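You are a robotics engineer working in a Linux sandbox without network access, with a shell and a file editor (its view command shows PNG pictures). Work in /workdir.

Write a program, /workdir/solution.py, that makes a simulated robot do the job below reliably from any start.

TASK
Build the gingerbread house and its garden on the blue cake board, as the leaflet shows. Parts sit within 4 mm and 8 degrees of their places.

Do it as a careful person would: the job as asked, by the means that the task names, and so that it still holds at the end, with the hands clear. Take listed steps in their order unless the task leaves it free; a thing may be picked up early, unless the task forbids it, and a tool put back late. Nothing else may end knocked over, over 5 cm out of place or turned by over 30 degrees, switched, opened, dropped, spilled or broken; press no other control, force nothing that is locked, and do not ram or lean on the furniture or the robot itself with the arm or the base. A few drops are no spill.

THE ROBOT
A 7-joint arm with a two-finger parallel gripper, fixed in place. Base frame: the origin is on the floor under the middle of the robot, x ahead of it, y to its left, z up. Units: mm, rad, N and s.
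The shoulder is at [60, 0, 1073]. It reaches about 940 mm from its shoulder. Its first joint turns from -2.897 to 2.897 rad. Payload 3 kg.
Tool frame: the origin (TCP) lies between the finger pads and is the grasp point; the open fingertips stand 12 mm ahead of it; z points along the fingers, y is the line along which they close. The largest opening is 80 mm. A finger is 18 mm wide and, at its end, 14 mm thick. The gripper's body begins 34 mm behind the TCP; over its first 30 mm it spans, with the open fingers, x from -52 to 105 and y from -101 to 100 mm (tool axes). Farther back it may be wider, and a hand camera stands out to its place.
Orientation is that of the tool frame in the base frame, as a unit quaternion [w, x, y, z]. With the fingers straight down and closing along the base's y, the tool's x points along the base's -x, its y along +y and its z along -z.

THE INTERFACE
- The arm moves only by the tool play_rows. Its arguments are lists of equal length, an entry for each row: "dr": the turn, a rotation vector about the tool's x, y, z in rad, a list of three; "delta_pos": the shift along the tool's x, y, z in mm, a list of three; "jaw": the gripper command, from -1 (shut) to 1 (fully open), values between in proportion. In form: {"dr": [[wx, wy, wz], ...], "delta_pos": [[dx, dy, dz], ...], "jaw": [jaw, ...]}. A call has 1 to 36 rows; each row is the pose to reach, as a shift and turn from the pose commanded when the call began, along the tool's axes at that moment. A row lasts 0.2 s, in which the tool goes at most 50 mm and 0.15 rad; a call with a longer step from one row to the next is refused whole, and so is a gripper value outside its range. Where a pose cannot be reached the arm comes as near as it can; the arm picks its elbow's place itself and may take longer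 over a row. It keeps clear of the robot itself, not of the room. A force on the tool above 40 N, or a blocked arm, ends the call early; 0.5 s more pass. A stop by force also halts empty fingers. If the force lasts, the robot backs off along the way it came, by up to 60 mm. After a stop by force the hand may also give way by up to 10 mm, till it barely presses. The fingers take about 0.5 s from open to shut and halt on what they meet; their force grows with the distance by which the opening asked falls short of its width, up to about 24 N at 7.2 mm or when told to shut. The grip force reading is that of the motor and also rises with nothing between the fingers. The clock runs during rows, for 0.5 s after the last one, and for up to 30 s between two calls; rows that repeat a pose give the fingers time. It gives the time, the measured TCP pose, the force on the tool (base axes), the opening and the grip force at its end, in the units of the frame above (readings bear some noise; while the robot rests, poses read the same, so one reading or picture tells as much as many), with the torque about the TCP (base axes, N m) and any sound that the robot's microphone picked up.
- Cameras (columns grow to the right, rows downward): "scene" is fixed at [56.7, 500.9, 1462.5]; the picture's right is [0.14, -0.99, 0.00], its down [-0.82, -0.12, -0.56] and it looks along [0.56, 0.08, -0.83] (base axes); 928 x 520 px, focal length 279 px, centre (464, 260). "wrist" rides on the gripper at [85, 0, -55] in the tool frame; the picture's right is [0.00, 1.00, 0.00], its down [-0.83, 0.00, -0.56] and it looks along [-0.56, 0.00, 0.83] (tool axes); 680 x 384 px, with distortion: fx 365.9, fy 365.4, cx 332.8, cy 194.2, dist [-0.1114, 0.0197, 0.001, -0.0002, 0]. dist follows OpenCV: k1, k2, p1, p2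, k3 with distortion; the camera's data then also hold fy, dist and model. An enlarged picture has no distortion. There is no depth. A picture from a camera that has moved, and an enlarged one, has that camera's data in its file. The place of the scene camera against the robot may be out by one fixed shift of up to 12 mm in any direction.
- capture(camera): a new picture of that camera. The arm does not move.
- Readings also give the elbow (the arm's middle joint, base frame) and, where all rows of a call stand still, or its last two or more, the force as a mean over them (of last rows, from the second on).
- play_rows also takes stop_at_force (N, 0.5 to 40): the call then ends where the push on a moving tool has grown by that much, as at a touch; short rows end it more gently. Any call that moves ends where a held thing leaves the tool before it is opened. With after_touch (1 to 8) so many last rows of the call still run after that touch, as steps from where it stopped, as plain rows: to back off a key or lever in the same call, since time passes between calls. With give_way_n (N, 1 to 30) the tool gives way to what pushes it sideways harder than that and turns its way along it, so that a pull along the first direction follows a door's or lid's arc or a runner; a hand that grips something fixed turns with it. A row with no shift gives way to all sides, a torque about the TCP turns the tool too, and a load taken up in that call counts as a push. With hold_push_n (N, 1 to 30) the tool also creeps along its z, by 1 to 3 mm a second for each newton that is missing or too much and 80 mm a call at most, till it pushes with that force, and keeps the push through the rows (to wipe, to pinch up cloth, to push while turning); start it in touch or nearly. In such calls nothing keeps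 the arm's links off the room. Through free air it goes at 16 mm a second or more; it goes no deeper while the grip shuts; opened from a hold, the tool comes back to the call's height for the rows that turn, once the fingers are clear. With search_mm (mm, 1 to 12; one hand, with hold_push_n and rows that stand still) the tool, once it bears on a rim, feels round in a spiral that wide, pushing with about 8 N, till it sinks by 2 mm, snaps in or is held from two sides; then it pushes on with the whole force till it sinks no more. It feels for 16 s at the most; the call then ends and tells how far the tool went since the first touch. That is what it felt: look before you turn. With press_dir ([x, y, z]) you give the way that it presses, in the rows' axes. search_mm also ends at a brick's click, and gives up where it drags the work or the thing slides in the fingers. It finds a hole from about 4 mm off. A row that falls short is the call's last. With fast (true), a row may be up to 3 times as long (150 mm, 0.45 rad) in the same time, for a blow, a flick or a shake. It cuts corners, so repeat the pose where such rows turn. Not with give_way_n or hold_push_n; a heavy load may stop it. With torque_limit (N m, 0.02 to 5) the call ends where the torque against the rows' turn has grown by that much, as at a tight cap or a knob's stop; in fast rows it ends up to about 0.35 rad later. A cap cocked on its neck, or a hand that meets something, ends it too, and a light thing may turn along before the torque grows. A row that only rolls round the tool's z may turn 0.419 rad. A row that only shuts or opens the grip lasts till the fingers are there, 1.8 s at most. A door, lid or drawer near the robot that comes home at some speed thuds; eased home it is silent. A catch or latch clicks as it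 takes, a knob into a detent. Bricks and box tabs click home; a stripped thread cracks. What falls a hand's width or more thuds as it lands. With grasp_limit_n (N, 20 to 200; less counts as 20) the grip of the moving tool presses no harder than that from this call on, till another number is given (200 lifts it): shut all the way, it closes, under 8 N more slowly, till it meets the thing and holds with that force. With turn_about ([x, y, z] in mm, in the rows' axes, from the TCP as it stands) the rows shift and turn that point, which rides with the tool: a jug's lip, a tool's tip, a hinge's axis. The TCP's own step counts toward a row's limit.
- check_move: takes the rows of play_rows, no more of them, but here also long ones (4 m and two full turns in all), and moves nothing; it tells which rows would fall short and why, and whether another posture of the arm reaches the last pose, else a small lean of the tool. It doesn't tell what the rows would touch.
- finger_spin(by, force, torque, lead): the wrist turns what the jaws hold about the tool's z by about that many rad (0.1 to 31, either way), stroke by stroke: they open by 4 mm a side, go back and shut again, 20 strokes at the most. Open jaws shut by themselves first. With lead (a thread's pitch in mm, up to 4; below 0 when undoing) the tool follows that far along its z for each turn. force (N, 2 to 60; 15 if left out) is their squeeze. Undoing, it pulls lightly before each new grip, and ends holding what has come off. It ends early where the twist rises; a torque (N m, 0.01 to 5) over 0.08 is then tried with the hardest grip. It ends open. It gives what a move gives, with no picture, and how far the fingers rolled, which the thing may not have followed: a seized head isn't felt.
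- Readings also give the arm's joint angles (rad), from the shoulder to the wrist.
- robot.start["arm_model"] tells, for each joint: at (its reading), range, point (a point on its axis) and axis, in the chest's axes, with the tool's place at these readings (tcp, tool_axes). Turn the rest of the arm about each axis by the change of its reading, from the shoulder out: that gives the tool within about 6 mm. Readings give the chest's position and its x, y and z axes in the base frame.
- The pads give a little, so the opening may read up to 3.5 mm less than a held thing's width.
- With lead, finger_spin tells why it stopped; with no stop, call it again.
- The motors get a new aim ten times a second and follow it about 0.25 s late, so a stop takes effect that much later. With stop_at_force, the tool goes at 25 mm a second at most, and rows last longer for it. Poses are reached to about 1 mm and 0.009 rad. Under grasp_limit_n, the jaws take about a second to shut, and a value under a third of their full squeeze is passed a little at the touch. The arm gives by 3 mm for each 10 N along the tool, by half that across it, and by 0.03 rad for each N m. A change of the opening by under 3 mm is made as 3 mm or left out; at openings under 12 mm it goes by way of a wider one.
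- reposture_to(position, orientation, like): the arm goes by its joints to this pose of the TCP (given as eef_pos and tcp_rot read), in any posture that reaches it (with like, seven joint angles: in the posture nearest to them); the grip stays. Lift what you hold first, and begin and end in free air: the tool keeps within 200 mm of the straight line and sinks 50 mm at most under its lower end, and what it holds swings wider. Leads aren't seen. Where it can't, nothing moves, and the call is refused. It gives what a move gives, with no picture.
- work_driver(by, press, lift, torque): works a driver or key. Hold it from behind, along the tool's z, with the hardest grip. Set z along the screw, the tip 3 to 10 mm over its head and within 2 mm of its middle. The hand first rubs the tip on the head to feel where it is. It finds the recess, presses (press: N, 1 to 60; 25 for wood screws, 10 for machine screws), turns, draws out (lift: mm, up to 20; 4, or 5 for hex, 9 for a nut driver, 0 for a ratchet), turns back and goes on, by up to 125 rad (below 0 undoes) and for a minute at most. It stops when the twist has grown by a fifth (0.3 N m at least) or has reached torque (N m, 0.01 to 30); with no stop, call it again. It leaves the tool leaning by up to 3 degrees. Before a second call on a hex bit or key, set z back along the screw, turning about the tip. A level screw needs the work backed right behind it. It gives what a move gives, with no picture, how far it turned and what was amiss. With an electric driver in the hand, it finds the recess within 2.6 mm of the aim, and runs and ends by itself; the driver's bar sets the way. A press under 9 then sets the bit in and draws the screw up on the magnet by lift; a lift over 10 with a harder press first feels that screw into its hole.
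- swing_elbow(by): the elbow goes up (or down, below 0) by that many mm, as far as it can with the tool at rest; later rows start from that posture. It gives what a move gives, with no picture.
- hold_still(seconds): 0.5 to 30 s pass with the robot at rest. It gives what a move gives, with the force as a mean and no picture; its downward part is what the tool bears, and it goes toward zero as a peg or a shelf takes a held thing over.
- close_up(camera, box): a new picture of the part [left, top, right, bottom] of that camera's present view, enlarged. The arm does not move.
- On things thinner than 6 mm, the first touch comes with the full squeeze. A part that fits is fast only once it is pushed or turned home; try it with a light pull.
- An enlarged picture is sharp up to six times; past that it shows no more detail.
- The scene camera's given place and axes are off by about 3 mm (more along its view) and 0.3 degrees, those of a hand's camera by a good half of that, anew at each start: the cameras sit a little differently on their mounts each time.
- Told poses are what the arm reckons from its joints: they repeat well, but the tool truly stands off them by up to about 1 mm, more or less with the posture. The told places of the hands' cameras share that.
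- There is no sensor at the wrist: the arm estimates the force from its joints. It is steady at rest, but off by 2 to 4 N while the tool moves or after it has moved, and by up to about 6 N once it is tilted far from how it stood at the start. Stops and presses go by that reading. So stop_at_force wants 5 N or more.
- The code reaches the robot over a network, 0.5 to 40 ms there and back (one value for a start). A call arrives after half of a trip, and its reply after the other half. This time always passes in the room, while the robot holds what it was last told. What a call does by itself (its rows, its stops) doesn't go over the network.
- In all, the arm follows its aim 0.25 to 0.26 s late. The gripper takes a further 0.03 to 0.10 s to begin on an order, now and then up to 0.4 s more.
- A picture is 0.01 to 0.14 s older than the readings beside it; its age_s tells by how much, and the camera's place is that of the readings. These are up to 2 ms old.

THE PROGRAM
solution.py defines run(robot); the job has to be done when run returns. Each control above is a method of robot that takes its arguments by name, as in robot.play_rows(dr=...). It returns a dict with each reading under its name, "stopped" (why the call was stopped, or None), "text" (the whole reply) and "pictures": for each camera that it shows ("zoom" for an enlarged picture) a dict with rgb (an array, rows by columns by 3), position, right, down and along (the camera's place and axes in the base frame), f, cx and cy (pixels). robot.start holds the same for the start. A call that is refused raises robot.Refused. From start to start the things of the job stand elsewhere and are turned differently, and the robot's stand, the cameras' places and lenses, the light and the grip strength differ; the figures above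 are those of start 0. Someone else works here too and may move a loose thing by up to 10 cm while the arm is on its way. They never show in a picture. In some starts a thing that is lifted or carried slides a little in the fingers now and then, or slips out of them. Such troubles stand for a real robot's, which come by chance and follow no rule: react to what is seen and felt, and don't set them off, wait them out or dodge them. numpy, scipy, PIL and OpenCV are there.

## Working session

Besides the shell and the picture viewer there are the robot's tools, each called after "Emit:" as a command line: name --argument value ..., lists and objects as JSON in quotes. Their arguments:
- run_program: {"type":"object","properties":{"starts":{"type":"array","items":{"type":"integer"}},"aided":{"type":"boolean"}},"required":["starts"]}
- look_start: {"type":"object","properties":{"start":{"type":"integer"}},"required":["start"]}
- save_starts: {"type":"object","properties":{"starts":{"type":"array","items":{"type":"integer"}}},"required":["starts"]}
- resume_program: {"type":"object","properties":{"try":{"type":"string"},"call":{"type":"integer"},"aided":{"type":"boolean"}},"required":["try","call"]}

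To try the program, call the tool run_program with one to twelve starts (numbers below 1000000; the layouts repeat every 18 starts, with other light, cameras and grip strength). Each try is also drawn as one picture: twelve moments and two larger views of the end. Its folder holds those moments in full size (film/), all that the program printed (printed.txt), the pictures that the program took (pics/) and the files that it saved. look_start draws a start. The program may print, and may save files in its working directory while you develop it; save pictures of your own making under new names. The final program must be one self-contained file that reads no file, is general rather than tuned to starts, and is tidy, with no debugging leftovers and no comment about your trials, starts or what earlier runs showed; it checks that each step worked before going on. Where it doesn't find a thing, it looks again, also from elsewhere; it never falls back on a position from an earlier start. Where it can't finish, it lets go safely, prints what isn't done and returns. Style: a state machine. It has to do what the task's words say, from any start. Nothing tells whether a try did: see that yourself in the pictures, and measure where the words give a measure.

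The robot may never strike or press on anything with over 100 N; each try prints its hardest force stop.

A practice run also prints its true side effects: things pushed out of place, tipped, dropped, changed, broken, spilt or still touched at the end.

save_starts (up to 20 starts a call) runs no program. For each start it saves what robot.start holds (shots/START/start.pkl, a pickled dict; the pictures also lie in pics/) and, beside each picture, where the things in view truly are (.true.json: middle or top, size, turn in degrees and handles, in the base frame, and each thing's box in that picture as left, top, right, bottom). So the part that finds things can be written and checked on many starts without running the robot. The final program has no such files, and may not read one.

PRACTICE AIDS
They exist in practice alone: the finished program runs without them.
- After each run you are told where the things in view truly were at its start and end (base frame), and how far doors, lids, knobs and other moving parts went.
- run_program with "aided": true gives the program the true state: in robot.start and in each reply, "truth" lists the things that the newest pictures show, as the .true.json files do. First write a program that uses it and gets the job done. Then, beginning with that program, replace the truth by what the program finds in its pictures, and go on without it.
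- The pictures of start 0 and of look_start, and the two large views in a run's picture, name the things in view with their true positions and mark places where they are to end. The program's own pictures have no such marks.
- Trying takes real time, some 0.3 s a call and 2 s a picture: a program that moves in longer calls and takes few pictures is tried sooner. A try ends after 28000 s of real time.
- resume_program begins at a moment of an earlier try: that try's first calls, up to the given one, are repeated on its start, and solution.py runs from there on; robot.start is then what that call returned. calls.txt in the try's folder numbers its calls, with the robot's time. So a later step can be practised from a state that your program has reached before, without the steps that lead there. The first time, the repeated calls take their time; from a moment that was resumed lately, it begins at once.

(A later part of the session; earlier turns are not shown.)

```bash
cd /workdir; cat src/b_shapes.py; sed -n 1,200p src/e_plan.py
```

```text
# ------------------------------------------------------------------------------ the kit
# A part's origin is the middle of its foot; x runs along it and y through it.

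(WHITE, BLUE, GINGER, WOOD, DARK_GREEN, PALE_GREEN, PINK, CHOCOLATE, RED, YELLOW, PURPLE, ORANGE,
 CLOTH, CREAM, BLACK, STEEL, CANDY) = range(17)

TABLE_TOP = 740.0
BOARD_TOP = TABLE_TOP + 14
RACK_TOP = TABLE_TOP + 10
TRAY_FLOOR = TABLE_TOP + 4
EAVE, RIDGE = (66.5, 53.1), (0, 105)    # the ends of a gable's slope

# Places on the board; x runs along the house's front and y to its back.
HOUSE_Y, DOOR_Y = 40.5, -21.2
TREES = [(-107.5, -24.9), (107.5, -24.9)]
GUMDROPS = [(-46.2, -52.1), (0, -56.1), (46.2, -52.1)]
FENCES = [(-78.4, -92.25), (78.4, -92.25)]
STICKS = [(-24.1, -92.2), (24.1, -92.2)]


def board_shape():
    chamfer, solids = (2, 2), [block(-145, 145, -115, 115, -14, 0, BLUE)]
    solids += socket(0, HOUSE_Y, 55.6, 45.6, 6, 12.5, chamfer, WHITE)
    solids += socket(0, HOUSE_Y, 41.9, 31.9, 6, 12.5, chamfer, WHITE)
    solids += socket(0, DOOR_Y, 15.8, 4.0, 6, 9.4, chamfer, WHITE)
    for x, y in TREES:
        solids += [rail(x - 9.3, x + 9.3, y0, y0 + 6, 10.5, chamfer, WHITE) for y0 in (y - 32.7, y + 26.7)]
        solids += [rail(x0, x0 + 6, y0, y0 + 21.9, 10.5, chamfer, WHITE)
                   for x0 in (x - 9.35, x + 3.35) for y0 in (y - 26.6, y + 4.7)]
    for x, y in FENCES:
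        solids += socket(x, y, 30.8, 3.85, 6, 9.4, chamfer, WHITE)
    for x, y in STICKS:
        solids += collar(x, y, 6.5, 11.4, 15.3, (1.5, 2), WHITE)
    for x, y in GUMDROPS:
        solids += collar(x, y, 11.1, 14.8, 6.8, (1.25, 1.5), WHITE)
    return Shape(solids)


def gable_shape():
    hook = [(66.7, 43.9), (76.8, 56.5), (71.7, 60), EAVE]
    outlines = [symmetric([(54.75, 0), (54.75, 41)]), symmetric([(54.75, 41), hook[0], EAVE, RIDGE]),
                hook, mirrored(hook)]
    strokes = [[(-52.75, 58.3), (0, 99.85), (52.75, 58.3)], arc(0, 74.8, 9, 0, 2 * np.pi, 12),
               *window(-35, 35.7, 8, 10), *window(35, 35.7, 8, 10)]
    return Shape([slab(outline, -3.5, 3.5, GINGER) for outline in outlines], piping(strokes, 3.85))


def wall_shape():
    return Shape([block(-37, 37, -3.5, 3.5, 0, 58, GINGER)], piping(window(0, 31.5, 13, 10), 3.7))


def door_shape():
    outline = [(-14.7, 0), (14.7, 0)] + arc(0, 32.15, 14.7, 0, np.pi, 8)
    strokes = [arc(0, 31.8, 11.1, 0, np.pi, 6), [(0, 10), (0, 35)]]
    return Shape([slab(outline, -3.5, 3.5, CHOCOLATE)], piping(strokes, 3.5))


def roof_shape():
    """A roof panel, lying flat; its x points to the eave."""
    solids = [block(-41.35, 41.35, -60, 60, 0, 6.1, GINGER), block(-4.2, 20.8, -13.6, 13.6, 6.1, 24.8, GINGER),
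              block(-6.2, 23, -15.15, 15.15, 24.8, 25.9, WHITE)]
    rows = [[(x + 7 * abs(np.sin(np.pi * k / 4)), 4 * k - 56, 6.95) for k in range(29)]
            for x in np.arange(-33.9, 30, 15)]
    return Shape(solids, [(a, b, Z) for row in rows for a, b in zip(row, row[1:])])


def chimney_shape():
    leg = [(0, 15), (20.8, 0), (20.8, 16.3), (13.75, 21.6), (0, 21.6)]
    solids = [slab(outline, -12.8, 12.8, RED)
              for outline in (leg, mirrored(leg), symmetric([(13.75, 21.6), (13.75, 43)]))]
    return Shape(solids + [block(-15, 15, -13.9, 13.9, 43, 45.3, WHITE)],
                 piping([[(-11, z), (11, z)] for z in (27, 34)], 13))


def tree_shape(whole, halves, material):
    """A slotted tree, from the outlines of its whole tiers and of the right halves of its slit ones."""
    outlines = [symmetric(half) for half in whole] + halves + [mirrored(half) for half in halves]
    strokes = [[(side * 7.2, z), (side * x, z - 3)] for side in (-1, 1)
               for x, z in ((22, 16.6), (18, 33.5), (14, 53))]
    return Shape([slab(outline, -3, 3, material) for outline in outlines], piping(strokes, 2.8))


def dark_tree_shape():
    return tree_shape([[(26, 0), (26, 10.8), (16.75, 28.3)], [(21.7, 28.3), (19, 34.1)]],
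                      [[(3.7, 34.1), (19, 34.1), (12, 48.5), (3.7, 48.5)],
                       [(3.7, 48.5), (16.75, 48.5), (9.35, 70), (3.7, 70)]], DARK_GREEN)


def pale_tree_shape():
    return tree_shape([[(18.4, 36), (12, 48.5)], [(16.75, 48.5), (9.35, 70), (2.2, 78)]],
                      [[(3.7, 0), (26, 0), (26, 10.8), (16.75, 28.3), (3.7, 28.3)],
                       [(3.7, 28.3), (21.7, 28.3), (18.4, 36), (3.7, 36)]], PALE_GREEN)


def gumdrop_shape(material):
    return Shape(lathed([(10, 0), (10, 13), (8.3, 17.8), (4.5, 21.1)], material))


def fence_shape():
    half = 29.85 / 4
    pickets = half * np.array([-3, -1, 1, 3])
    solids = [slab([(x - half, 0), (x + half, 0), (x + half, 30.4), (x, 34.8), (x - half, 30.4)], -3.5, 3.5, PINK)
              for x in pickets]
    return Shape(solids, piping([[(-27, 20.5), (27, 20.5)]] + [[(x, 9), (x, 29)] for x in pickets], 4))


def stick_shape():
    return Shape(lathed([(6, 0), (6, 56)], CANDY))


# The rack's slots, from the door's: for each kind of part their half length, half width and places.
RACK_SLOTS = {
    'gable': (57, 5.1, [(-68, 212), (-108, 265)]),
    'wall': (39.1, 5.1, [(-32, 159), (-144, 159)]),
    'door': (17, 5.1, [(0, 0)]),
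    'dark tree': (27.9, 4.7, [(-78, 53), (-168, 53)]),
    'pale tree': (27.9, 4.7, [(-78, 106), (-168, 106)]),
    'fence': (32, 5.1, [(-78, 0), (-168, 0)]),
    'candy stick': (7.1, 7.1, [(0, 53), (0, 106)]),
}


def rack_shape():
    solids = [block(-212.65, 36.55, -24.85, 294.4, -10, 0, WOOD)]
    for half_x, half_y, places in RACK_SLOTS.values():
        for x, y in places:
            solids += (collar(x, y, half_x, 12.1, 12.1, (1.5, 2), WOOD, 12) if half_x == half_y
                       else socket(x, y, half_x, half_y, 5, 10.6, (1.5, 2), WOOD))
    return Shape(solids)


def tray_shape():
    rim = [(0, 0), (2, 0), (8, 9.5), (6.5, 12), (3, 12), (0, 4)]
    mitres = [[(x * (105.5 + out), y * (149.5 + out), z) for out, z in rim]
              for x, y in ((1, 1), (-1, 1), (-1, -1), (1, -1), (1, 1))]
    return Shape([block(-106, 106, -150, 150, 0, 4, CREAM)]
                 + [Solid(a, b, STEEL) for a, b in zip(mitres, mitres[1:])])


def leaflet_shape():
    """The sheet leans back from its foot; the blue plan is printed in its lower right corner."""
    lean = turned(X, -rad(29))

    def sheet(x0, x1, z0, z1, y, material):
        faces = [apply(lean, [(x0, at, z0), (x1, at, z0), (x1, at, z1), (x0, at, z1)]) for at in (y, 3)]
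        return Solid(*faces, material)
    return Shape([sheet(-211, 211, 0, 303, 0, WHITE), sheet(107, 195, 11, 80, -0.1, BLUE)])


@functools.cache
def hand_shape(opening):
    """The gripper with its camera and the wrist, in the tool frame."""
    def ring(half_x, y0, y1, z):
        return [(-half_x, y0, z), (half_x, y0, z), (half_x, y1, z), (-half_x, y1, z)]

    solids = [Solid(ring(19, -101, 101, -34), ring(26, -101, 101, -70), STEEL),
              block(-31, 31, -101, 101, -110, -70, STEEL), block(-52, -28, -26, 26, -82, -46, STEEL),
              block(-46, 46, -88, 46, -152, -100, STEEL), block(-62, 62, -62, 62, -290, -152, STEEL),
              slab([(95, -50), (111, -69), (91, -84), (77, -64)], -13, 13, BLACK),
              slab([(30, -88), (80, -66), (88, -80), (30, -102)], -6, 6, BLACK)]
    for side in (-1, 1):
        y = side * (opening / 2 + np.array([0, 10, 14.5, 6, 15, 26]))
        solids += [Solid(ring(9, y[0], y[1], 12), ring(9, y[0], y[1], -6), BLACK),
                   Solid(ring(9, y[1], y[2], 12), ring(9, y[1], y[2], -6), STEEL),
                   Solid(ring(9, y[3], y[2], -6), ring(10.5, y[4], y[5], -24), STEEL),
                   Solid(ring(10.5, y[4], y[5], -24), ring(10.5, y[4], y[5], -34), STEEL)]
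    return Shape(solids)


# ------------------------------------------------------------------------------ the plan

HOVER = 70.0            # over a grip, for the look before and after
FROM_ABOVE = -0.55      # the upward part of the fingers' direction is less than this
FROM_ASIDE = -0.3       # and less than this where a part that has fallen is stood up
ON_FACE, ON_SIDE = (np.pi / 2, 0, 0), (0, rad(102), 0)      # the turns by which a part falls over


@dataclass(eq=False)
class Grip:
    pose: np.ndarray    # of the tool in the part's frame
    width: float
    cost: float
    squash: float       # to what share of its width the pads press the part
    span: float         # what the open jaws have to take in
    tipped: np.ndarray  # how the closing jaws tip the part, where the hand leans to reach it


@dataclass
class Kind:
    shape: Shape
    symmetry: int       # in how many turns about its z it looks the same
    grips: list
    lines: list         # on which the jaws can take it when it has fallen over: middle, direction and width
    squeeze: float      # by how much the jaws are asked to shut under its width
    face: tuple = (0, 1, 0)     # the side from which it is seen best
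    rock: float = 0.003         # how far it may rock from pad to pad
    doubt: float = 0.06         # how much better a fit has to be to show that it has slid
    drop: float = 0.0           # how far over its seat it is let go
    falls: tuple = (ON_FACE,)   # the ways in which it can lie
    stout: bool = False         # let go aslant, it drops onto its foot
    capped: bool = False        # the pads may meet a cap that is wider than the rest, and crush it
    squat: bool = False         # caught aslant on its socket's rim, it looks nearly as if it were seated

    @property
    def brittle(self):
        return self.squeeze == PINCH


def grips(width, yaws, spots, tilts, cost=0.0, squash=1.0):
    """Grips with the middle of the pads at spots of a part, tilted by so many degrees."""
    return [Grip(pose(spot) @ pointing(yaw, rad(tilt)) @ inverse(PADS), width, cost + (tilt / 35) ** 2, squash,
                 width, np.eye(4)) for yaw, spot, tilt in itertools.product(yaws, spots, tilts)]


def leaning(upright, degrees, pivot):
    """Grips by the faces that reach farther: the hand leans, and the part tips about a height as the jaws shut."""
    return [replace(grip, cost=grip.cost + 2.5 + degrees / 8,
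                    span=grip.width + 2 * rad(degrees) * (grip.pose[2, 3] - pivot + 12),
                    tipped=pose(Z * pivot, X * side * rad(degrees)) @ pose(Z * -pivot))
            for grip in upright for side in (-1, 1)]


BY_FACES, BY_EDGES, ALL_ROUND = (0, np.pi), (-np.pi / 2, np.pi / 2), np.arange(16) * np.pi / 8
SLIGHT, STEEP = (0, -12, 12, -24, 24), (0, -12, 12, -22, 22, -30, 30, -37, 37, -45, 45)


def across(width, *heights):
    return [((0, 0, height), X, width) for height in heights]


def through(width, *spots):
    return [((x, 0, z), Y, width) for x, z in spots]


def end_to_end(width, *places):
    return [((x, 0, width / 2), Z, width) for x in places]


def grips_round(T, middle, direction, width):
    """Grips from above on a line through a part in the pose T, with the pads reaching more or less far past it."""
    middle, y = apply(T, middle), T[:3, :3] @ direction
    down = unit(y[2] * y - Z)
    frame = inverse(T) @ pose(middle, np.c_[np.cross(y, down), y, down])
    return [Grip(frame @ pose(Z * (reach - 9 * (np.cos(tilt) + abs(np.sin(tilt)))), Y * tilt) @ turned(Z, yaw)
                 @ inverse(PADS), width, 4 + 5 / reach, 1.0, width, np.eye(4))
            for tilt, yaw, reach in itertools.product(rad(np.arange(-48, 49, 12)), BY_FACES, (9, 6, 3.5, 2, 1))
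            if abs(y[2]) < 0.8 and middle[2] - reach > TABLE_TOP]


def gable():
    def by_faces(spots, tilts, cost):
        return grips(7, BY_FACES, spots, tilts, cost, 0.9)

    by_peak = by_faces([(0, 0, 76)], SLIGHT, 0) + by_faces([(0, 0, 84)], SLIGHT, 2)
    by_eave = by_faces([(-45, 0, 56), (45, 0, 56)], STEEP, 8)
    return Kind(gable_shape(), 2, by_peak + leaning(by_peak, 7, 4.5) + leaning(by_peak, 12, 4.5) + by_eave,
                through(7, (0, 84), (-45, 50), (45, 50), (-40, 14), (40, 14)), 4.2)


def wall():
    lines = across(74, 47, 29, 11) + end_to_end(58, -22, 0, 22) + through(7, (0, 45), (-25, 40), (25, 40))
    return Kind(wall_shape(), 2, grips(7, BY_FACES, [(0, 0, 42)], SLIGHT, squash=0.9), lines, 4.2)


def door():
    holds = grips(29.5, BY_EDGES, [(0, 0, 28)], STEEP) + grips(29.5, BY_EDGES, [(0, -4, 33), (0, 4, 33)], STEEP, 1)
    return Kind(door_shape(), 2, holds, across(29.5, 28, 18, 8) + end_to_end(46.8, 0) + through(7, (0, 32)), 3.3)


def roof():
    def by_knob(height, tilts):
        return grips(28, BY_FACES, [(8.3, 0, height)], tilts, squash=0.945)

    holds = (by_knob(18, (0,)) + by_knob(20.5, STEEP[1:]) + leaning(by_knob(24, STEEP), 6, 20)
             + leaning(by_knob(26.5, STEEP), 10, 20) + grips(27, BY_EDGES, [(8.3, 0, 20.5)], STEEP, 3.5, 0.93))
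    return Kind(roof_shape(), 1, holds, [], 2.7, face=(0, 0, 1))


def chimney():
    holds = (grips(26, BY_FACES, [(0, 0, 30.5)], (0,)) + grips(26, BY_FACES, [(0, 0, 32)], STEEP[1:])
             + grips(28.2, BY_EDGES, [(0, 0, 34)], SLIGHT, 2))
    lines = across(28.2, 34) + across(41.6, 8) + through(26, (0, 31))
    return Kind(chimney_shape(), 2, holds, lines, 1.7, falls=(ON_FACE, ON_SIDE), stout=True, capped=True)


def tree(shape):
    """Trees are too thin to be pinched by their faces, so they hang by the tips of a tier."""
    lines = across(33.5, 49) + across(43.4, 29) + across(52, 6)
    return Kind(shape, 2, grips(33.5, BY_EDGES, [(0, 0, 51)], STEEP), lines, 2.5, rock=0.03)


def gumdrop(material):
    holds = grips(19.5, ALL_ROUND, [(0, 0, 18)], STEEP, squash=0.94)
    return Kind(gumdrop_shape(material), 16, holds, across(19.5, 9, 13) + end_to_end(21, 0), 4.2,
                face=(0, 0, 0), drop=2, stout=True, squat=True)


def fence():
    holds = grips(60, BY_EDGES, [(0, 0, 23), (0, 0, 27)], SLIGHT) + grips(60, BY_EDGES, [(0, 0, 31)], SLIGHT, 4)
    return Kind(fence_shape(), 2, holds, across(60, 25, 15, 6), PINCH, drop=1)


def stick():
    holds = grips(12, ALL_ROUND, [(0, 0, 35)], SLIGHT) + grips(12, ALL_ROUND, [(0, 0, 43)], SLIGHT, 1.5)
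    return Kind(stick_shape(), 16, holds, across(12, 46, 28, 10), 3.2, face=(0, 0, 0), doubt=0.15)


KINDS = {
    'gable': gable(),
    'wall': wall(),
    'door': door(),
    'roof': roof(),
    'chimney': chimney(),
    'dark tree': tree(dark_tree_shape()),
    'pale tree': tree(pale_tree_shape()),
    'orange gumdrop': gumdrop(ORANGE),
    'purple gumdrop': gumdrop(PURPLE),
    'yellow gumdrop': gumdrop(YELLOW),
    'fence': fence(),
    'candy stick': stick(),
}


class Part(Body):
    def __init__(self, name, T=NOWHERE, carrier=None):
        self.name, self.kind = name, KINDS[name]
        self.picks = []         # the poses in which the tool has gone for it
        self.searches = 0       # since it was last in the hand
        super().__init__(self.kind.shape, T, carrier)

    @property
    def fallen(self):
        return bool(self.T[2, 2] < 0.8)

    @property
    def rise(self):
        """The way in which it comes free: a part that only leans may still be in its slot."""
        return Z if self.fallen else self.T[:3, 2]

    @property
    def grips(self):
        """Those that come from above."""
        askew = bool(self.T[2, 2] < 0.99)
        spare = [grip for line in self.kind.lines * askew for grip in grips_round(self.T, *line)]
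        return [grip for grip in self.kind.grips + spare if (self.T @ grip.tipped @ grip.pose)[2, 2] < FROM_ABOVE]


@dataclass
class Gate:
    """A stretch of the way into a seat on which a part may catch, as heights over the seat."""
    top: float
    passed: float
    swivel: float = 0.0     # the part goes through it turned by this much, to be narrower


@dataclass(eq=False)
class Seat:
    """A part's place on a base, and the way from which it comes in, in its own frame."""
    name: str
    base: Body
    pose: np.ndarray
    gates: list
    rim: bool = True        # whether the last gate is a socket with a level rim
    way: tuple = (0, 0, 1)
    mate: 'Seat' = None     # the seat of the part that it slots into
    cost: float = 0.0
    part: Part = None
    tries: int = 0
```

```bash
cd /workdir; cat src/c_vision.py
```

```text
# ------------------------------------------------------------------------------ vision

# The tone of each material in white light.
TONES = np.float32([
    (4.80, 0.00, 0.00), (4.55, -0.42, -0.04), (4.05, 1.00, -0.02), (4.30, 0.56, -0.06),
    (3.75, -0.06, -0.45), (4.15, 0.37, -0.51), (4.40, 0.39, 0.23), (3.60, 0.48, 0.02),
    (3.85, 1.16, 0.42), (4.40, 1.48, -0.61), (4.25, -0.20, 0.65), (4.30, 1.58, -0.18),
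    (4.60, 0.02, -0.14), (4.85, 0.17, -0.03), (3.65, 0.00, 0.00), (4.65, -0.02, 0.00), (4.80, 0.00, 0.00)])
TO_TONES = np.float32([[1 / 3, 1, 0.5], [1 / 3, 0, -1], [1 / 3, -1, 0.5]])
TONE_WEIGHTS = np.float32(np.linalg.inv([
    np.diag([0.55, 0.1, 0.04]) ** 2 + np.outer(hue, hue) * 0.17 ** 2 + np.eye(3) * (hue @ hue) * 0.04 ** 2
    for hue in TONES * [0, 1, 1]]))
TABLE = Body(Shape([block(-600, 1500, -600, 1500, -100, 0, CLOTH)]), pose((0, 0, TABLE_TOP)))
CHANCE = np.random.default_rng(0)


def tones(rgb):
    """Log brightness and two log colour ratios; shade changes only the first."""
    return np.log(np.asarray(rgb, np.float32) + 6) @ TO_TONES


def likeness(seen, material, slack=1.7):
    """How well tones agree with the colour of a material, from 0 to 1."""
    off = seen - TONES[material]
    return np.exp(-0.5 * ((off[..., None, :] @ TONE_WEIGHTS[material])[..., 0, :] * off).sum(-1) / slack ** 2)


def stripiness(seen):
    """How well tones agree with a candy stick's red stripe, which blurs into pink."""
    return np.maximum(likeness(seen, RED), likeness(seen, PINK))


class View:
    """A picture without distortion, the pose of the camera, and the hand as it stood."""

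    def __init__(self, picture, hand, correction=np.eye(4), gains=(1, 1, 1)):
        axes = Rotation.from_matrix(np.c_[picture['right'], picture['down'], picture['along']])
        self.told = pose(picture['position'], axes.as_matrix())
        self.hand = hand
        self.focal = picture['f']
        self.middle = np.array([picture['cx'], picture['cy']])
        self.rgb = picture['rgb']
        self.size = np.array(self.rgb.shape[1::-1])
        self.adjust(correction, gains)

    def adjust(self, correction, gains):
        self.T = self.told @ correction
        self.smooth = cv2.GaussianBlur(self.rgb.astype(np.float32), (0, 0), 0.7) * np.float32(gains)

    @property
    def origin(self):
        return self.T[:3, 3]

    def project(self, points):
        """The pixels of points of the base frame, and their depths."""
        local = (points - self.origin) @ self.T[:3, :3]
        depth = np.maximum(local[..., 2], 1e-3)
        return self.middle + self.focal * local[..., :2] / depth[..., None], depth

    def rays(self, pixels):
        flat = (pixels - self.middle) / self.focal
        return unit(np.c_[flat, np.ones(len(flat))]) @ self.T[:3, :3].T

    def on_level(self, pixels, height):
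        """The points at this height that the pixels show."""
        rays = self.rays(pixels)
        return self.origin + rays * ((height - self.origin[2]) / np.minimum(rays[:, 2], -1e-3))[:, None]

    def holds(self, pixels, margin=0):
        return ((pixels > margin) & (pixels < self.size - margin)).all(-1)

    def sample(self, pixels):
        grid = np.float32(pixels - 0.5)
        return cv2.remap(self.smooth, grid[..., 0], grid[..., 1], cv2.INTER_LINEAR, borderMode=cv2.BORDER_REPLICATE)

    def compare(self, bodies, step):
        """A grid of pixels, the tones seen there, and the material and the distance that should be there."""
        grid = np.mgrid[step // 2:self.size[1]:step, step // 2:self.size[0]:step][::-1].transpose(1, 2, 0) + 0.5
        depth, _, material, _ = cast([self.hand, *bodies], self.origin, self.rays(grid.reshape(-1, 2)))
        without_icing = cv2.erode(self.smooth, np.ones((3, 3)))[step // 2::step, step // 2::step]
        return grid, tones(without_icing), material.reshape(grid.shape[:2]), depth.reshape(grid.shape[:2])


class Marks:
    """The points of a body's edges and icing lines that a view should show, each with the
    places across it at which the picture does show such an edge or line."""

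    CHOICES = 5

    def __init__(self, view, body, others, reach, count=700):
        self.view, self.body = view, body
        shape, bodies = body.shape, [body, view.hand] + [other for other in others if other is not body]
        eye = apply(inverse(body.T), view.origin)
        facing = np.einsum('ijk,ik->ij', shape.edges[:, 2:], unit(eye - shape.edges[:, 0]))
        sharp = (shape.edges[:, 2] * shape.edges[:, 3]).sum(1) < 0.6
        grounded = (shape.edges[:, :2, 2] == 0).all(1)
        edges = np.flatnonzero((facing.max(1) > 0) & ((facing.min(1) <= 0) | sharp | grounded))
        lines = np.flatnonzero((shape.lines[:, 2] * unit(eye - shape.lines[:, 0])).sum(1) > 0.3)
        self.source = np.r_[edges, len(shape.edges) + lines]
        pieces = np.vstack([shape.edges[edges, :2], shape.lines[lines, :2]])
        total = np.linalg.norm(pieces[:, 1] - pieces[:, 0], axis=1).sum()
        piece, share = along_pieces(pieces, max(0.7, total / (2.5 * count)))
        course = pieces[piece, 1] - pieces[piece, 0]
        points = pieces[piece, 0] + share[:, None] * course
        pixels, depth = view.project(apply(body.T, points))
        tangents = view.project(apply(body.T, points + 0.1 * unit(course)))[0] - pixels
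        scale = depth / view.focal
        kept = np.flatnonzero(view.holds(pixels, 5) & (np.linalg.norm(tangents, axis=1) * scale > 0.015))
        normals = unit(tangents[kept]) @ np.array([[0, 1], [-1, 0]])
        aside = normals * (0.35 / scale[kept])[:, None]
        spots = np.vstack([pixels[kept], pixels[kept] - aside, pixels[kept] + aside])
        met, owner, material, normal = (a.reshape(3, len(kept), *a.shape[1:])
                                        for a in cast(bodies, view.origin, view.rays(spots)))
        distance = np.linalg.norm(points[kept] - eye, axis=1)
        is_line = piece[kept] >= len(edges)
        candy, material = material[1:] == CANDY, np.where(material == CANDY, WHITE, material)
        differ = material[1] != material[2]
        folded = ((normal[1] * normal[2]).sum(1) < 0.6) | (np.ptp(np.minimum(met[1:], 1e4), axis=0) > 6)
        own = (owner[1:] == 0).any(0) & (met[1:].max(0) > distance - 3)
        shown = (met[0] > distance - 0.4) & np.where(is_line, (owner == 0).all(0), own & (differ | folded))
        kept, normals = kept[shown], normals[shown]
        self.source, self.share = self.source[piece[kept]], share[kept]
        self.points, self.pixels, self.normals, self.scale = points[kept], pixels[kept], normals, scale[kept]
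        self.is_line, self.sides = is_line[shown], material[1:, shown]
        self.own_side = (owner[1:] == 0)[:, shown]
        self.candy, self.upright = candy[:, shown], np.abs(unit(course[kept])[:, 2]) > 0.9
        self.weights = np.where(self.is_line | differ[shown], 1.0, 0.25)
        # The marks of one edge share its error, so a long edge tells little more than a short one.
        self.shares = 1 / (1 + np.bincount(self.source)[self.source] / 15) if len(kept) else np.zeros(0)
        self.outward = (self.own_side[0] * 1.0 - self.own_side[1]) * ~self.is_line
        self.offsets, self.qualities = self._candidates(reach)

    def __len__(self):
        return len(self.points)

    def _edge_quality(self, before, after, sides):
        """How well the tones on the two sides of each place suit an edge between these materials."""
        (first, second), own = sides[..., None], self.own_side[..., None]
        weigh = np.float32([0.5, 1, 1])
        step, expected = (after - before) * weigh, (TONES[second] - TONES[first]) * weigh
        height, extent = np.linalg.norm(step, axis=-1), np.linalg.norm(expected, axis=-1)
        known = (first != second) & (np.minimum(first, second) >= 0)
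        agreement = np.clip((unit(step) * unit(expected)).sum(-1), 0, 1) ** 2
        as_expected = known * agreement * np.clip(height / np.maximum(0.5 * extent, 0.08), 0, 1)
        inside = (own[0] * likeness(before, first) + own[1] * likeness(after, second)) / np.maximum(own.sum(0), 1)
        outside = np.where(own[0], likeness(after, first), likeness(before, second))
        anyhow = np.where(first == second, np.clip(height / 0.08, 0, 1) * np.sqrt(outside),
                          np.clip(height / 0.25, 0, 1) * (1 - 0.8 * outside) * np.where(known, 0.5, 0.9))
        return np.sqrt(inside) * np.maximum(as_expected, anyhow)

    def _candidates(self, reach):
        """For each point, the best offsets along its normal in mm, and their qualities."""
        if not len(self):
            return np.zeros((2, 0, self.CHOICES))
        stride = np.maximum(0.8, 0.12 / self.scale)
        half = int(np.clip(reach / np.median(stride * self.scale), 4, 90))
        steps = np.arange(-half - 12, half + 13)
        pixels = self.pixels[:, None] + self.normals[:, None] * (stride[:, None] * steps)[..., None]
        tangents = self.normals[:, None, ::-1] * [1.5, -1.5]
        colours = sum(self.view.sample(pixels + k * tangents) for k in (-1, 0, 1)) / 3
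        profile = tones(colours)
        rows, inner = np.arange(len(self))[:, None], np.arange(11, len(steps) - 11)[None]

        def at(shift, values=profile):
            return values[rows, inner + shift]

        before, after = (at(-2) + at(-3) + at(-4)) / 3, (at(2) + at(3) + at(4)) / 3
        quality = self._edge_quality(before, after, self.sides)
        if self.candy.any():
            # A candy stick's stripe runs into its sides, but not into its ends.
            on_stripe = self._edge_quality(before, after, np.where(self.candy, RED, self.sides))
            beside_stripe = np.maximum(stripiness(before), stripiness(after)) * self.candy.any(0)[:, None]
            quality = np.where(self.upright[:, None], np.maximum(quality, on_stripe), quality * (1 - beside_stripe))
        slope = np.linalg.norm(at(1, colours) + at(2, colours) - at(-1, colours) - at(-2, colours), axis=-1)

        width = np.clip(np.round(1.7 / (stride * self.scale)), 2, 11).astype(int)[:, None]
        core = (at(0) + at(width // 3) + at(-(width // 3)) + at(width // 2) + at(-(width // 2)))[..., 0] / 5
        flanks, first = (at(width), at(-width)), self.sides[0][:, None]
        ridge = core - np.maximum(flanks[0][..., 0], flanks[1][..., 0])
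        icing = np.clip(ridge / np.where(first == PINK, 0.08, 0.3), 0, 1) \
            * np.sqrt(np.maximum(likeness(flanks[0], first), likeness(flanks[1], first)))
        quality = np.where(self.is_line[:, None], icing, quality)
        slope = np.where(self.is_line[:, None], core - (flanks[0] + flanks[1])[..., 0] / 2, slope)

        left, middle, right = slope[:, :-2], slope[:, 1:-1], slope[:, 2:]
        peaks = (middle >= left) & (middle > right) & self.view.holds(pixels[:, 12:-12], 3)
        quality = quality[:, 1:-1] * peaks
        places = steps[12:-12] + np.clip(0.5 * (right - left) / np.maximum(2 * middle - left - right, 1e-6), -1, 1)
        best = np.argsort(-quality, axis=1)[:, :self.CHOICES]
        return places[rows, best] * (stride * self.scale)[:, None], quality[rows, best]

    def rates(self, pivot):
        """How far each point moves across its edge for a small twist of the body about the pivot."""
        points = apply(self.body.T, self.points)
        local = apply(inverse(self.view.T), points)
        across = np.c_[self.normals, -(self.normals * local[:, :2]).sum(1) / local[:, 2]]
        across = across @ self.view.T[:3, :3].T @ pivot[:3, :3]
        return np.c_[across, np.cross(apply(inverse(pivot), points), across)]


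class Evidence:
    """The marks of several bodies and views, to be explained by one small change."""

    def __init__(self, marks):
        self.offsets = np.vstack([m.offsets for m in marks])
        self.weights = np.concatenate([m.weights for m in marks])
        self.qualities = np.vstack([m.qualities for m in marks]) * self.weights[:, None]
        self.shares = np.concatenate([m.shares for m in marks])
        self.blur = 0.6 * np.concatenate([m.scale for m in marks])

    def agreement(self, moves, tolerance):
        """How well each candidate of each mark agrees with these moves of the marks."""
        misses = (self.offsets - moves[..., None]) / np.hypot(tolerance, self.blur)[:, None]
        return self.qualities * np.exp(-0.5 * misses ** 2)

    def explain(self, rates, spread, spent, reach):
        """The change that explains the marks best, given its usual spread and how much of it is spent."""
        change = np.zeros(len(spread))
        if reach > 2.5:
            stride = np.minimum(spread, 0.5 * reach / np.sqrt((rates ** 2).mean(0) + 1e-12))
            tries = CHANCE.normal(size=(500, len(spread))) * stride * np.linspace(0, 1, 500)[:, None] ** 0.3
            gains = [self.agreement(rates @ attempt, reach / 7).max(1).sum() for attempt in tries]
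            change = tries[np.argmax(gains - 0.5 * (((tries + spent) / spread) ** 2).sum(1))]
        rows = np.arange(len(rates))
        for tolerance in np.geomspace(max(reach / 5, 0.5), max(reach / 15, 0.3), 7):
            agreement = self.agreement(rates @ change, tolerance)
            best = agreement.argmax(1)
            weighted = rates.T * agreement[rows, best] * self.shares / (2 * (tolerance ** 2 + self.blur ** 2))
            change = np.linalg.solve(weighted @ rates + np.diag(spread ** -2.0),
                                     weighted @ self.offsets[rows, best] - spent / spread ** 2)
        return change

    def support(self, moves):
        """The share of the marks that the pictures bear out."""
        return np.minimum(self.agreement(moves, 0.6).max(1) / 0.5, self.weights).sum() / (self.weights.sum() + 5)


def fit(body, views, others, spread, reach, riders=(), frame=None):
    """Moves a body to where the views show it and its riders, and tells how well they bear it out.

    spread is the usual error of its pose as a twist in the frame, by default its own;
    reach is how far its edges may be off."""
    # The seventh unknown is how much fatter than its shape the body looks.
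    spread = np.r_[np.maximum(spread, 1e-6), 0.3]
    frame = body.T if frame is None else frame
    anchor, spent = inverse(body.T) @ frame, np.zeros(7)
    while True:
        marks = [Marks(view, shown, [*others, body, *riders], reach, 700 if shown is body else 100)
                 for view in views for shown in (body, *riders)]
        if sum(map(len, marks)) < 8:
            return 0.0
        pivot, evidence = body.T @ anchor, Evidence(marks)
        rates = np.vstack([np.c_[m.rates(pivot), m.outward] for m in marks])
        change = evidence.explain(rates, spread, spent, reach)
        body.T = squared(pivot @ pose(change[:3], change[3:6]) @ inverse(anchor))
        spent[:6] = twist(inverse(frame) @ body.T @ anchor)
        if reach <= 2.5:
            return evidence.support(rates @ change)
        reach = max(reach / 2.5, 2)


def calibrate(board, views, others):
    """Fits the board and the camera's seat on the hand together; returns the camera's correction."""
    spread = np.r_[5, 5, 0.02, [3] * 3, [0.006] * 3, np.tile([0.4] * 3 + [0.001] * 3, len(views))]
    spent = np.zeros(len(spread))
    for reach in (8, 5, 3, 2, 2):
        marks = [Marks(view, board, others, reach, 500) for view in views]
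        blocks = []
        for index, m in enumerate(marks):
            own = np.zeros((len(m), len(views), 6))
            own[:, index] = -m.rates(m.view.T)
            blocks.append(np.c_[m.rates(board.T)[:, [0, 1, 5]], own[:, index], own.reshape(len(m), 6 * len(views))])
        change = Evidence(marks).explain(np.vstack(blocks), spread, spent, reach)
        spent += change
        board.T = board.T @ pose((*change[:2], 0), Z * change[2])
        correction = pose(spent[3:6], spent[6:9])
        for view, wobble in zip(views, spent[9:].reshape(-1, 6)):
            view.T = view.told @ correction @ pose(wobble[:3], wobble[3:])
    return correction


def white_balance(board, views):
    """The gains of red, green and blue that give the board its usual tone."""
    seen = np.vstack([seen[material == BLUE] for _, seen, material, _ in (view.compare([board], 6) for view in views)])
    return np.exp((TONES[BLUE] - np.median(seen, 0)) @ np.linalg.inv(TO_TONES))


def probes(bodies, count=400):
    """Points all over a group of bodies, in the first one's frame, with the way they face and their material."""
    back = inverse(bodies[0].T)
    group = [Body(body.shape, back @ body.T) for body in bodies]
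    corners = np.vstack([apply(body.T, body.shape.corners) for body in group])
    found = []
    for way in unit(np.array([way for way in itertools.product((-1, 0, 1), repeat=3) if any(way)], float)):
        origin = corners.mean(0) + 2000 * way
        rays = unit(CHANCE.uniform(corners.min(0), corners.max(0), (500, 3)) - origin)
        depth, _, material, normal = cast(group, origin, rays)
        hit = material >= 0
        found.append(np.c_[origin + rays[hit] * depth[hit, None], unit(normal[hit] + way), material[hit]])
    found = np.vstack(found)
    materials = found[:, 6].astype(int)
    share = np.bincount(materials)[materials] ** -0.6
    chosen = CHANCE.choice(len(found), count, False, share / share.sum())
    return found[chosen, :3], found[chosen, 3:6], materials[chosen]


class Clues:
    """The colours of a group of bodies, as far as the views show them near a point and the known bodies do not
    explain them."""

    STEP = 2

    def __init__(self, group, views, known, middle, within):
        self.shape, self.views = group[0].shape, views
        self.points, self.ways, materials = probes(group)
        self.kinds, self.kind = np.unique(materials, return_inverse=True)
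        self.grids, self.gains, self.depths = zip(*(self._chart(view, known, middle, within) for view in views))

    def _chart(self, view, known, middle, within):
        grid, seen, material, depth = view.compare(known, self.STEP)
        explained = np.maximum(likeness(seen, material) * (material >= 0), 0.25)
        gains = np.array([likeness(seen, kind, 1.3) - explained for kind in self.kinds])
        if list(self.kinds) == [CANDY]:
            # Much else is white too; a candy stick is told by the red stripes that go with it.
            stripes = stripiness(seen) - explained
            patch = np.ones([round(16 * view.focal / np.linalg.norm(view.origin - middle) / self.STEP)] * 2)
            both = np.minimum(cv2.dilate(gains[0], patch), cv2.dilate(stripes, patch))
            gains[0] = np.minimum(2 * np.minimum(np.maximum(gains[0], stripes), both), 0.75)
        ground = view.on_level(grid.reshape(-1, 2), RACK_TOP).reshape(seen.shape)
        return grid, np.minimum(gains, np.linalg.norm((ground - middle)[..., :2], axis=-1) < within), depth

    def scores(self, poses):
        """How much the group would explain in each of the poses, and how much of it would show."""
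        turns = poses[:, :3, :3].transpose(0, 2, 1)
        spots, facing = self.points @ turns + poses[:, None, :3, 3], self.ways @ turns
        total, showing = 0, 0
        for view, gains, depth in zip(self.views, self.gains, self.depths):
            pixels, distance = view.project(spots)[0], np.linalg.norm(view.origin - spots, axis=-1)
            column, row = np.moveaxis(np.clip(pixels, 0, view.size - 2).astype(int) // self.STEP, -1, 0)
            shown = view.holds(pixels, 2) & (distance < depth[row, column] + 8)
            frontal = shown * np.maximum((facing * (view.origin - spots)).sum(-1) / distance, 0) ** 2
            total, showing = total + (frontal * gains[self.kind, row, column]).mean(1), showing + frontal.mean(1)
        return total, showing

    def _first_tries(self, rests, count):
        """Batches of poses, each of which lays one probe on a pixel of its colour."""
        for view, grid, gains in zip(self.views, self.grids, self.gains):
            for index in np.flatnonzero((gains > 0.3).any((1, 2)) & (self.kinds != WHITE)):
                poses = CHANCE.choice(rests, count)
                points = CHANCE.choice(self.points[self.kind == index], count)
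                offsets = np.einsum('ijk,ik->ij', poses[:, :3, :3], points) + poses[:, :3, 3]
                spots = view.on_level(CHANCE.choice(grid[gains[index] > 0.3], count), offsets[:, 2])
                poses[:, :3, 3] += spots - offsets
                yield poses

    def _distinct(self, poses, scores, wanted):
        """The indices of the best poses that are unlike each other."""
        centres, chosen = poses[:, :3, :3] @ self.shape.centre + poses[:, :3, 3], []
        for index in np.argsort(-scores):
            apart = np.linalg.norm(centres[chosen] - centres[index], axis=1) > self.shape.radius / 2
            if (apart | ((poses[chosen, :3, :3] * poses[index, :3, :3]).sum((1, 2)) < 2.6)).all():
                chosen.append(index)
            if len(chosen) == wanted:
                break
        return chosen

    def search(self, rests, tumbling=False, wanted=4):
        """The poses that explain the most, each with a merit of 1 at the most.

        They come from the rests, poses at the origin, by shifts and turns on the level, or by any if tumbling."""
        batches = list(self._first_tries(np.array(rests), 500))
        if not batches:
            return []
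        poses, scores = np.vstack(batches), np.concatenate([self.scores(batch)[0] for batch in batches])
        poses = poses[self._distinct(poses, scores, 3 * wanted)]
        spread = np.repeat([self.shape.radius, 1.5], 3) * [1, 1, tumbling / 2, tumbling, tumbling, 1]
        for stride in np.geomspace(0.25, 0.015, 24 if tumbling else 10):
            steps = CHANCE.normal(size=(24 * len(poses), 6)) * spread * stride
            steps[::24] = 0
            near = np.repeat(poses, 24, 0)
            centres = near[:, :3, :3] @ self.shape.centre + near[:, :3, 3] + steps[:, :3]
            near[:, :3, :3] = Rotation.from_rotvec(steps[:, 3:]).as_matrix() @ near[:, :3, :3]
            near[:, :3, 3] = centres - near[:, :3, :3] @ self.shape.centre
            scores = self.scores(near)[0].reshape(-1, 24)
            poses, scores = near[24 * np.arange(len(poses)) + scores.argmax(1)], scores.max(1)
        return [(merit, poses[index]) for index in self._distinct(poses, scores, wanted)
                for merit in [1 - 0.5 * (scores.max() - scores[index]) / max(scores.max(), 0.02)]]
```

```bash
cd /workdir; ls -t dev/ex*.py | head -5; for f in $(ls -t dev/ex*.py | head -4); do echo "== $f"; cat $f; done; cat dev/y3.py; ls runs 2>/dev/null | tail -30; ls | head -50
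```

```text
dev/ex20.py
dev/ex19.py
dev/ex18.py
dev/ex17.py
dev/ex16.py
== dev/ex20.py
import numpy as np
def run(robot):
    W=26; rng=np.random.default_rng(SEED)
    def jaws(w):
        return robot.play_rows(dr=[[0,0,0]],delta_pos=[[0,0,0]],jaw=[w/40-1])
    for steps,n in PLAN:
        out=[]
        for i in range(n):
            jaws(rng.uniform(55,79)); R=[jaws(W+s) for s in steps]; a,b=R[-2:]
            out.append('%.1f/%.0f'%(a['width'],b['grasp_force']))
            if any(r.get('heard') for r in R): print(steps,*out,'BROKE',[r.get('heard') for r in R],b['width']); return
        print(steps,*out)
SEED=1
PLAN=[((3,-1.0),24),((3.2,0.2,-2.8),24),((3,-1.7),30)]
== dev/ex19.py
import numpy as np
def run(robot):
    s=robot.start; W=33.5 if s['width']>44 else 26
    def jaws(w):
        r=robot.play_rows(dr=[[0,0,0]]*3,delta_pos=[[0,0,0]]*3,jaw=[w/40-1]*3); return r
    for gap,sq,n in PLAN[W]:
        out=[]
        for i in range(n):
            jaws(W+9); a=jaws(W+gap); b=jaws(W-sq)
            out.append('%.1f>%.1f/%.0f'%(a['width'],b['width'],b['grasp_force']))
            if b.get('heard') or a.get('heard'): print(gap,sq,*out,'BROKE'); return
        print(gap,sq,*out)
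PLAN={26:[(2.2,0.8,22),(0.2,2.8,3),(1.2,1.8,6)],
      33.5:[(0.5,2.5,8),(1.5,1.5,5),(1.5,2.5,5),(2.5,2.5,8),(0.5,3.5,4),(2.5,3.5,4),(2.5,4.5,4)]}
== dev/ex18.py

_steps0=leaflet_steps
def leaflet_steps(board):
    s=_steps0(board); return [s[8]]
_insert0,_entry0=Job.insert,Job.entry
_OFF=[0,0]
def entry(self,height): return _entry0(self,height)@pose((_OFF[0],_OFF[1],0))
Job.entry=entry
def insert(self):
    arm,plan,gates=self.arm,self.plan,list(self.gates)
    if self.attempts==0 and plan.seat in self.seats and not getattr(plan,'done',0):
        plan.done=1
        offs=((0,0),(0,0.8),(0,-0.8),(0,1.4),(0,-1.4),(1.8,0),(-1.8,0),(0,2.0),(0,-2.0)) if plan.seat is self.seats[0] else ((0,0),(0,-1.1),(0,1.1),(1,1.6),(-1,-1.6),(0,-2.5),(0,2.5))
        for off in offs:
            _OFF[:]=off; self.gates,self.attempts,self.yielded=list(gates),0,0.0
            self.go_to_height(gates[0].top+12); _say('  OFFSET',off); hist=[]
            while True:
                nxt=_insert0(self)
                hist.append('h%.1f y%.1f w%.1f'%(self.height() if self.load else -9,self.yielded,arm.width))
                if nxt.__name__!='back_off': break
                nxt=self.back_off()
                if nxt.__name__!='insert': break
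            _say('  RESULT',off,nxt.__name__,*hist)
            if nxt.__name__!='release': _OFF[:]=0,0; return self.choose if nxt.__name__=='lostx' else None
        _OFF[:]=0,0; self.gates,self.attempts,self.yielded=list(gates),0,0.0
        self.go_to_height(gates[0].top+12)
    return _insert0(self)
Job.insert=insert
Job.seek=lambda self: None
_st0=_state
def _state(job):
    if job.plan and hasattr(job.plan,'done'): return None
    return _st0(job)
== dev/ex17.py

_steps0=leaflet_steps
def leaflet_steps(board):
    s=_steps0(board); return [s[8]]
_insert0=Job.insert
def insert(self):
    arm,plan,gate=self.arm,self.plan,self.gates[0]
    if self.attempts==0 and plan.seat in self.seats:
        for off in (0,0.7,-0.7,1.3,-1.3,0,1.9,-1.9,2.4,-2.4):
            self.go_to_height(gate.top+7); self.watch(); self.go_to_gate()
            arm.settle(self.entry(gate.top+3,(0,0))@pose(Y*off),self.load.local[:3,3])
            _say('  OFFSET',off,'h %.1f'%self.height()); T0=arm.T
            arm.feed(plan.way*(0-self.height()))
            if not arm.holding: _say('  BROKE'); _CUR['dead']=1; break
            _say('  END',_r(inverse(T0)@arm.T)); self.watch(); _say('  DONE h %.1f'%self.height())
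        if _CUR.get('dead'): return None
        self.go_to_height(gate.top+7)
    return _insert0(self)
Job.insert=insert
Job.seek=lambda self: None
import glob,re,collections,numpy as np
D=collections.defaultdict(list)
for f in sorted(glob.glob('/workdir/runs/0[345]*_start*/trace.txt')):
    s=int(f.split('start')[1].split('/')[0]); L=[l for l in open(f) if 'locate leaflet' in l]; B=[l for l in open(f) if 'locate board' in l]
    if not L: continue
    g=lambda l:[float(x) for x in re.split('[ |]',re.findall(r'\[([^\[\]]*\|[^\[\]]*)\]',l)[0])]
    D[s%18].append((f.split('/')[3],re.search(r'(True|False) ([\d.]+)',L[-1])[2],g(L[-1]),g(B[-1]),len(L)))
for k in sorted(D):
    P=np.array([x[2] for x in D[k]])[:,[0,1,5]]; m=np.median(P,0); b=np.array(D[k][0][3][:2]); S=np.array([60,0]); be=np.arctan2(*(b-S)[::-1]); u=np.array([np.cos(be),np.sin(be)]); d=m[:2]-b
    print(k,len(P),m.round(),'rel',round(d@u),round(np.cross(u,d)),round(m[2]-np.degrees(be)+90),[(x[0],x[1],(p-m).round().tolist()) for x,p in zip(D[k],P) if np.abs(p-m).max()>12])
048_start267
049_start212
049_start245
049_start258
049_start262
050_start212
050_start245
050_start258
050_start262
051_start300
051_start301
051_start302
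051_start303
051_start304
051_start305
051_start306
051_start307
051_start308
051_start309
051_start310
051_start311
052_start301
052_start303
052_start310
053_start310
054_start303
055_start303
056_start310
057_start303
058_start303
data
dev
m.png
m0.png
m1.png
m2.png
mont.py
pics
py
runs
shots
solution.py
src
src_bak1
src_bak10
src_bak11
src_bak12
src_bak13
src_bak14
src_bak2
src_bak3
src_bak4
src_bak5
src_bak6
src_bak7
src_bak8
src_bak9
start0
```

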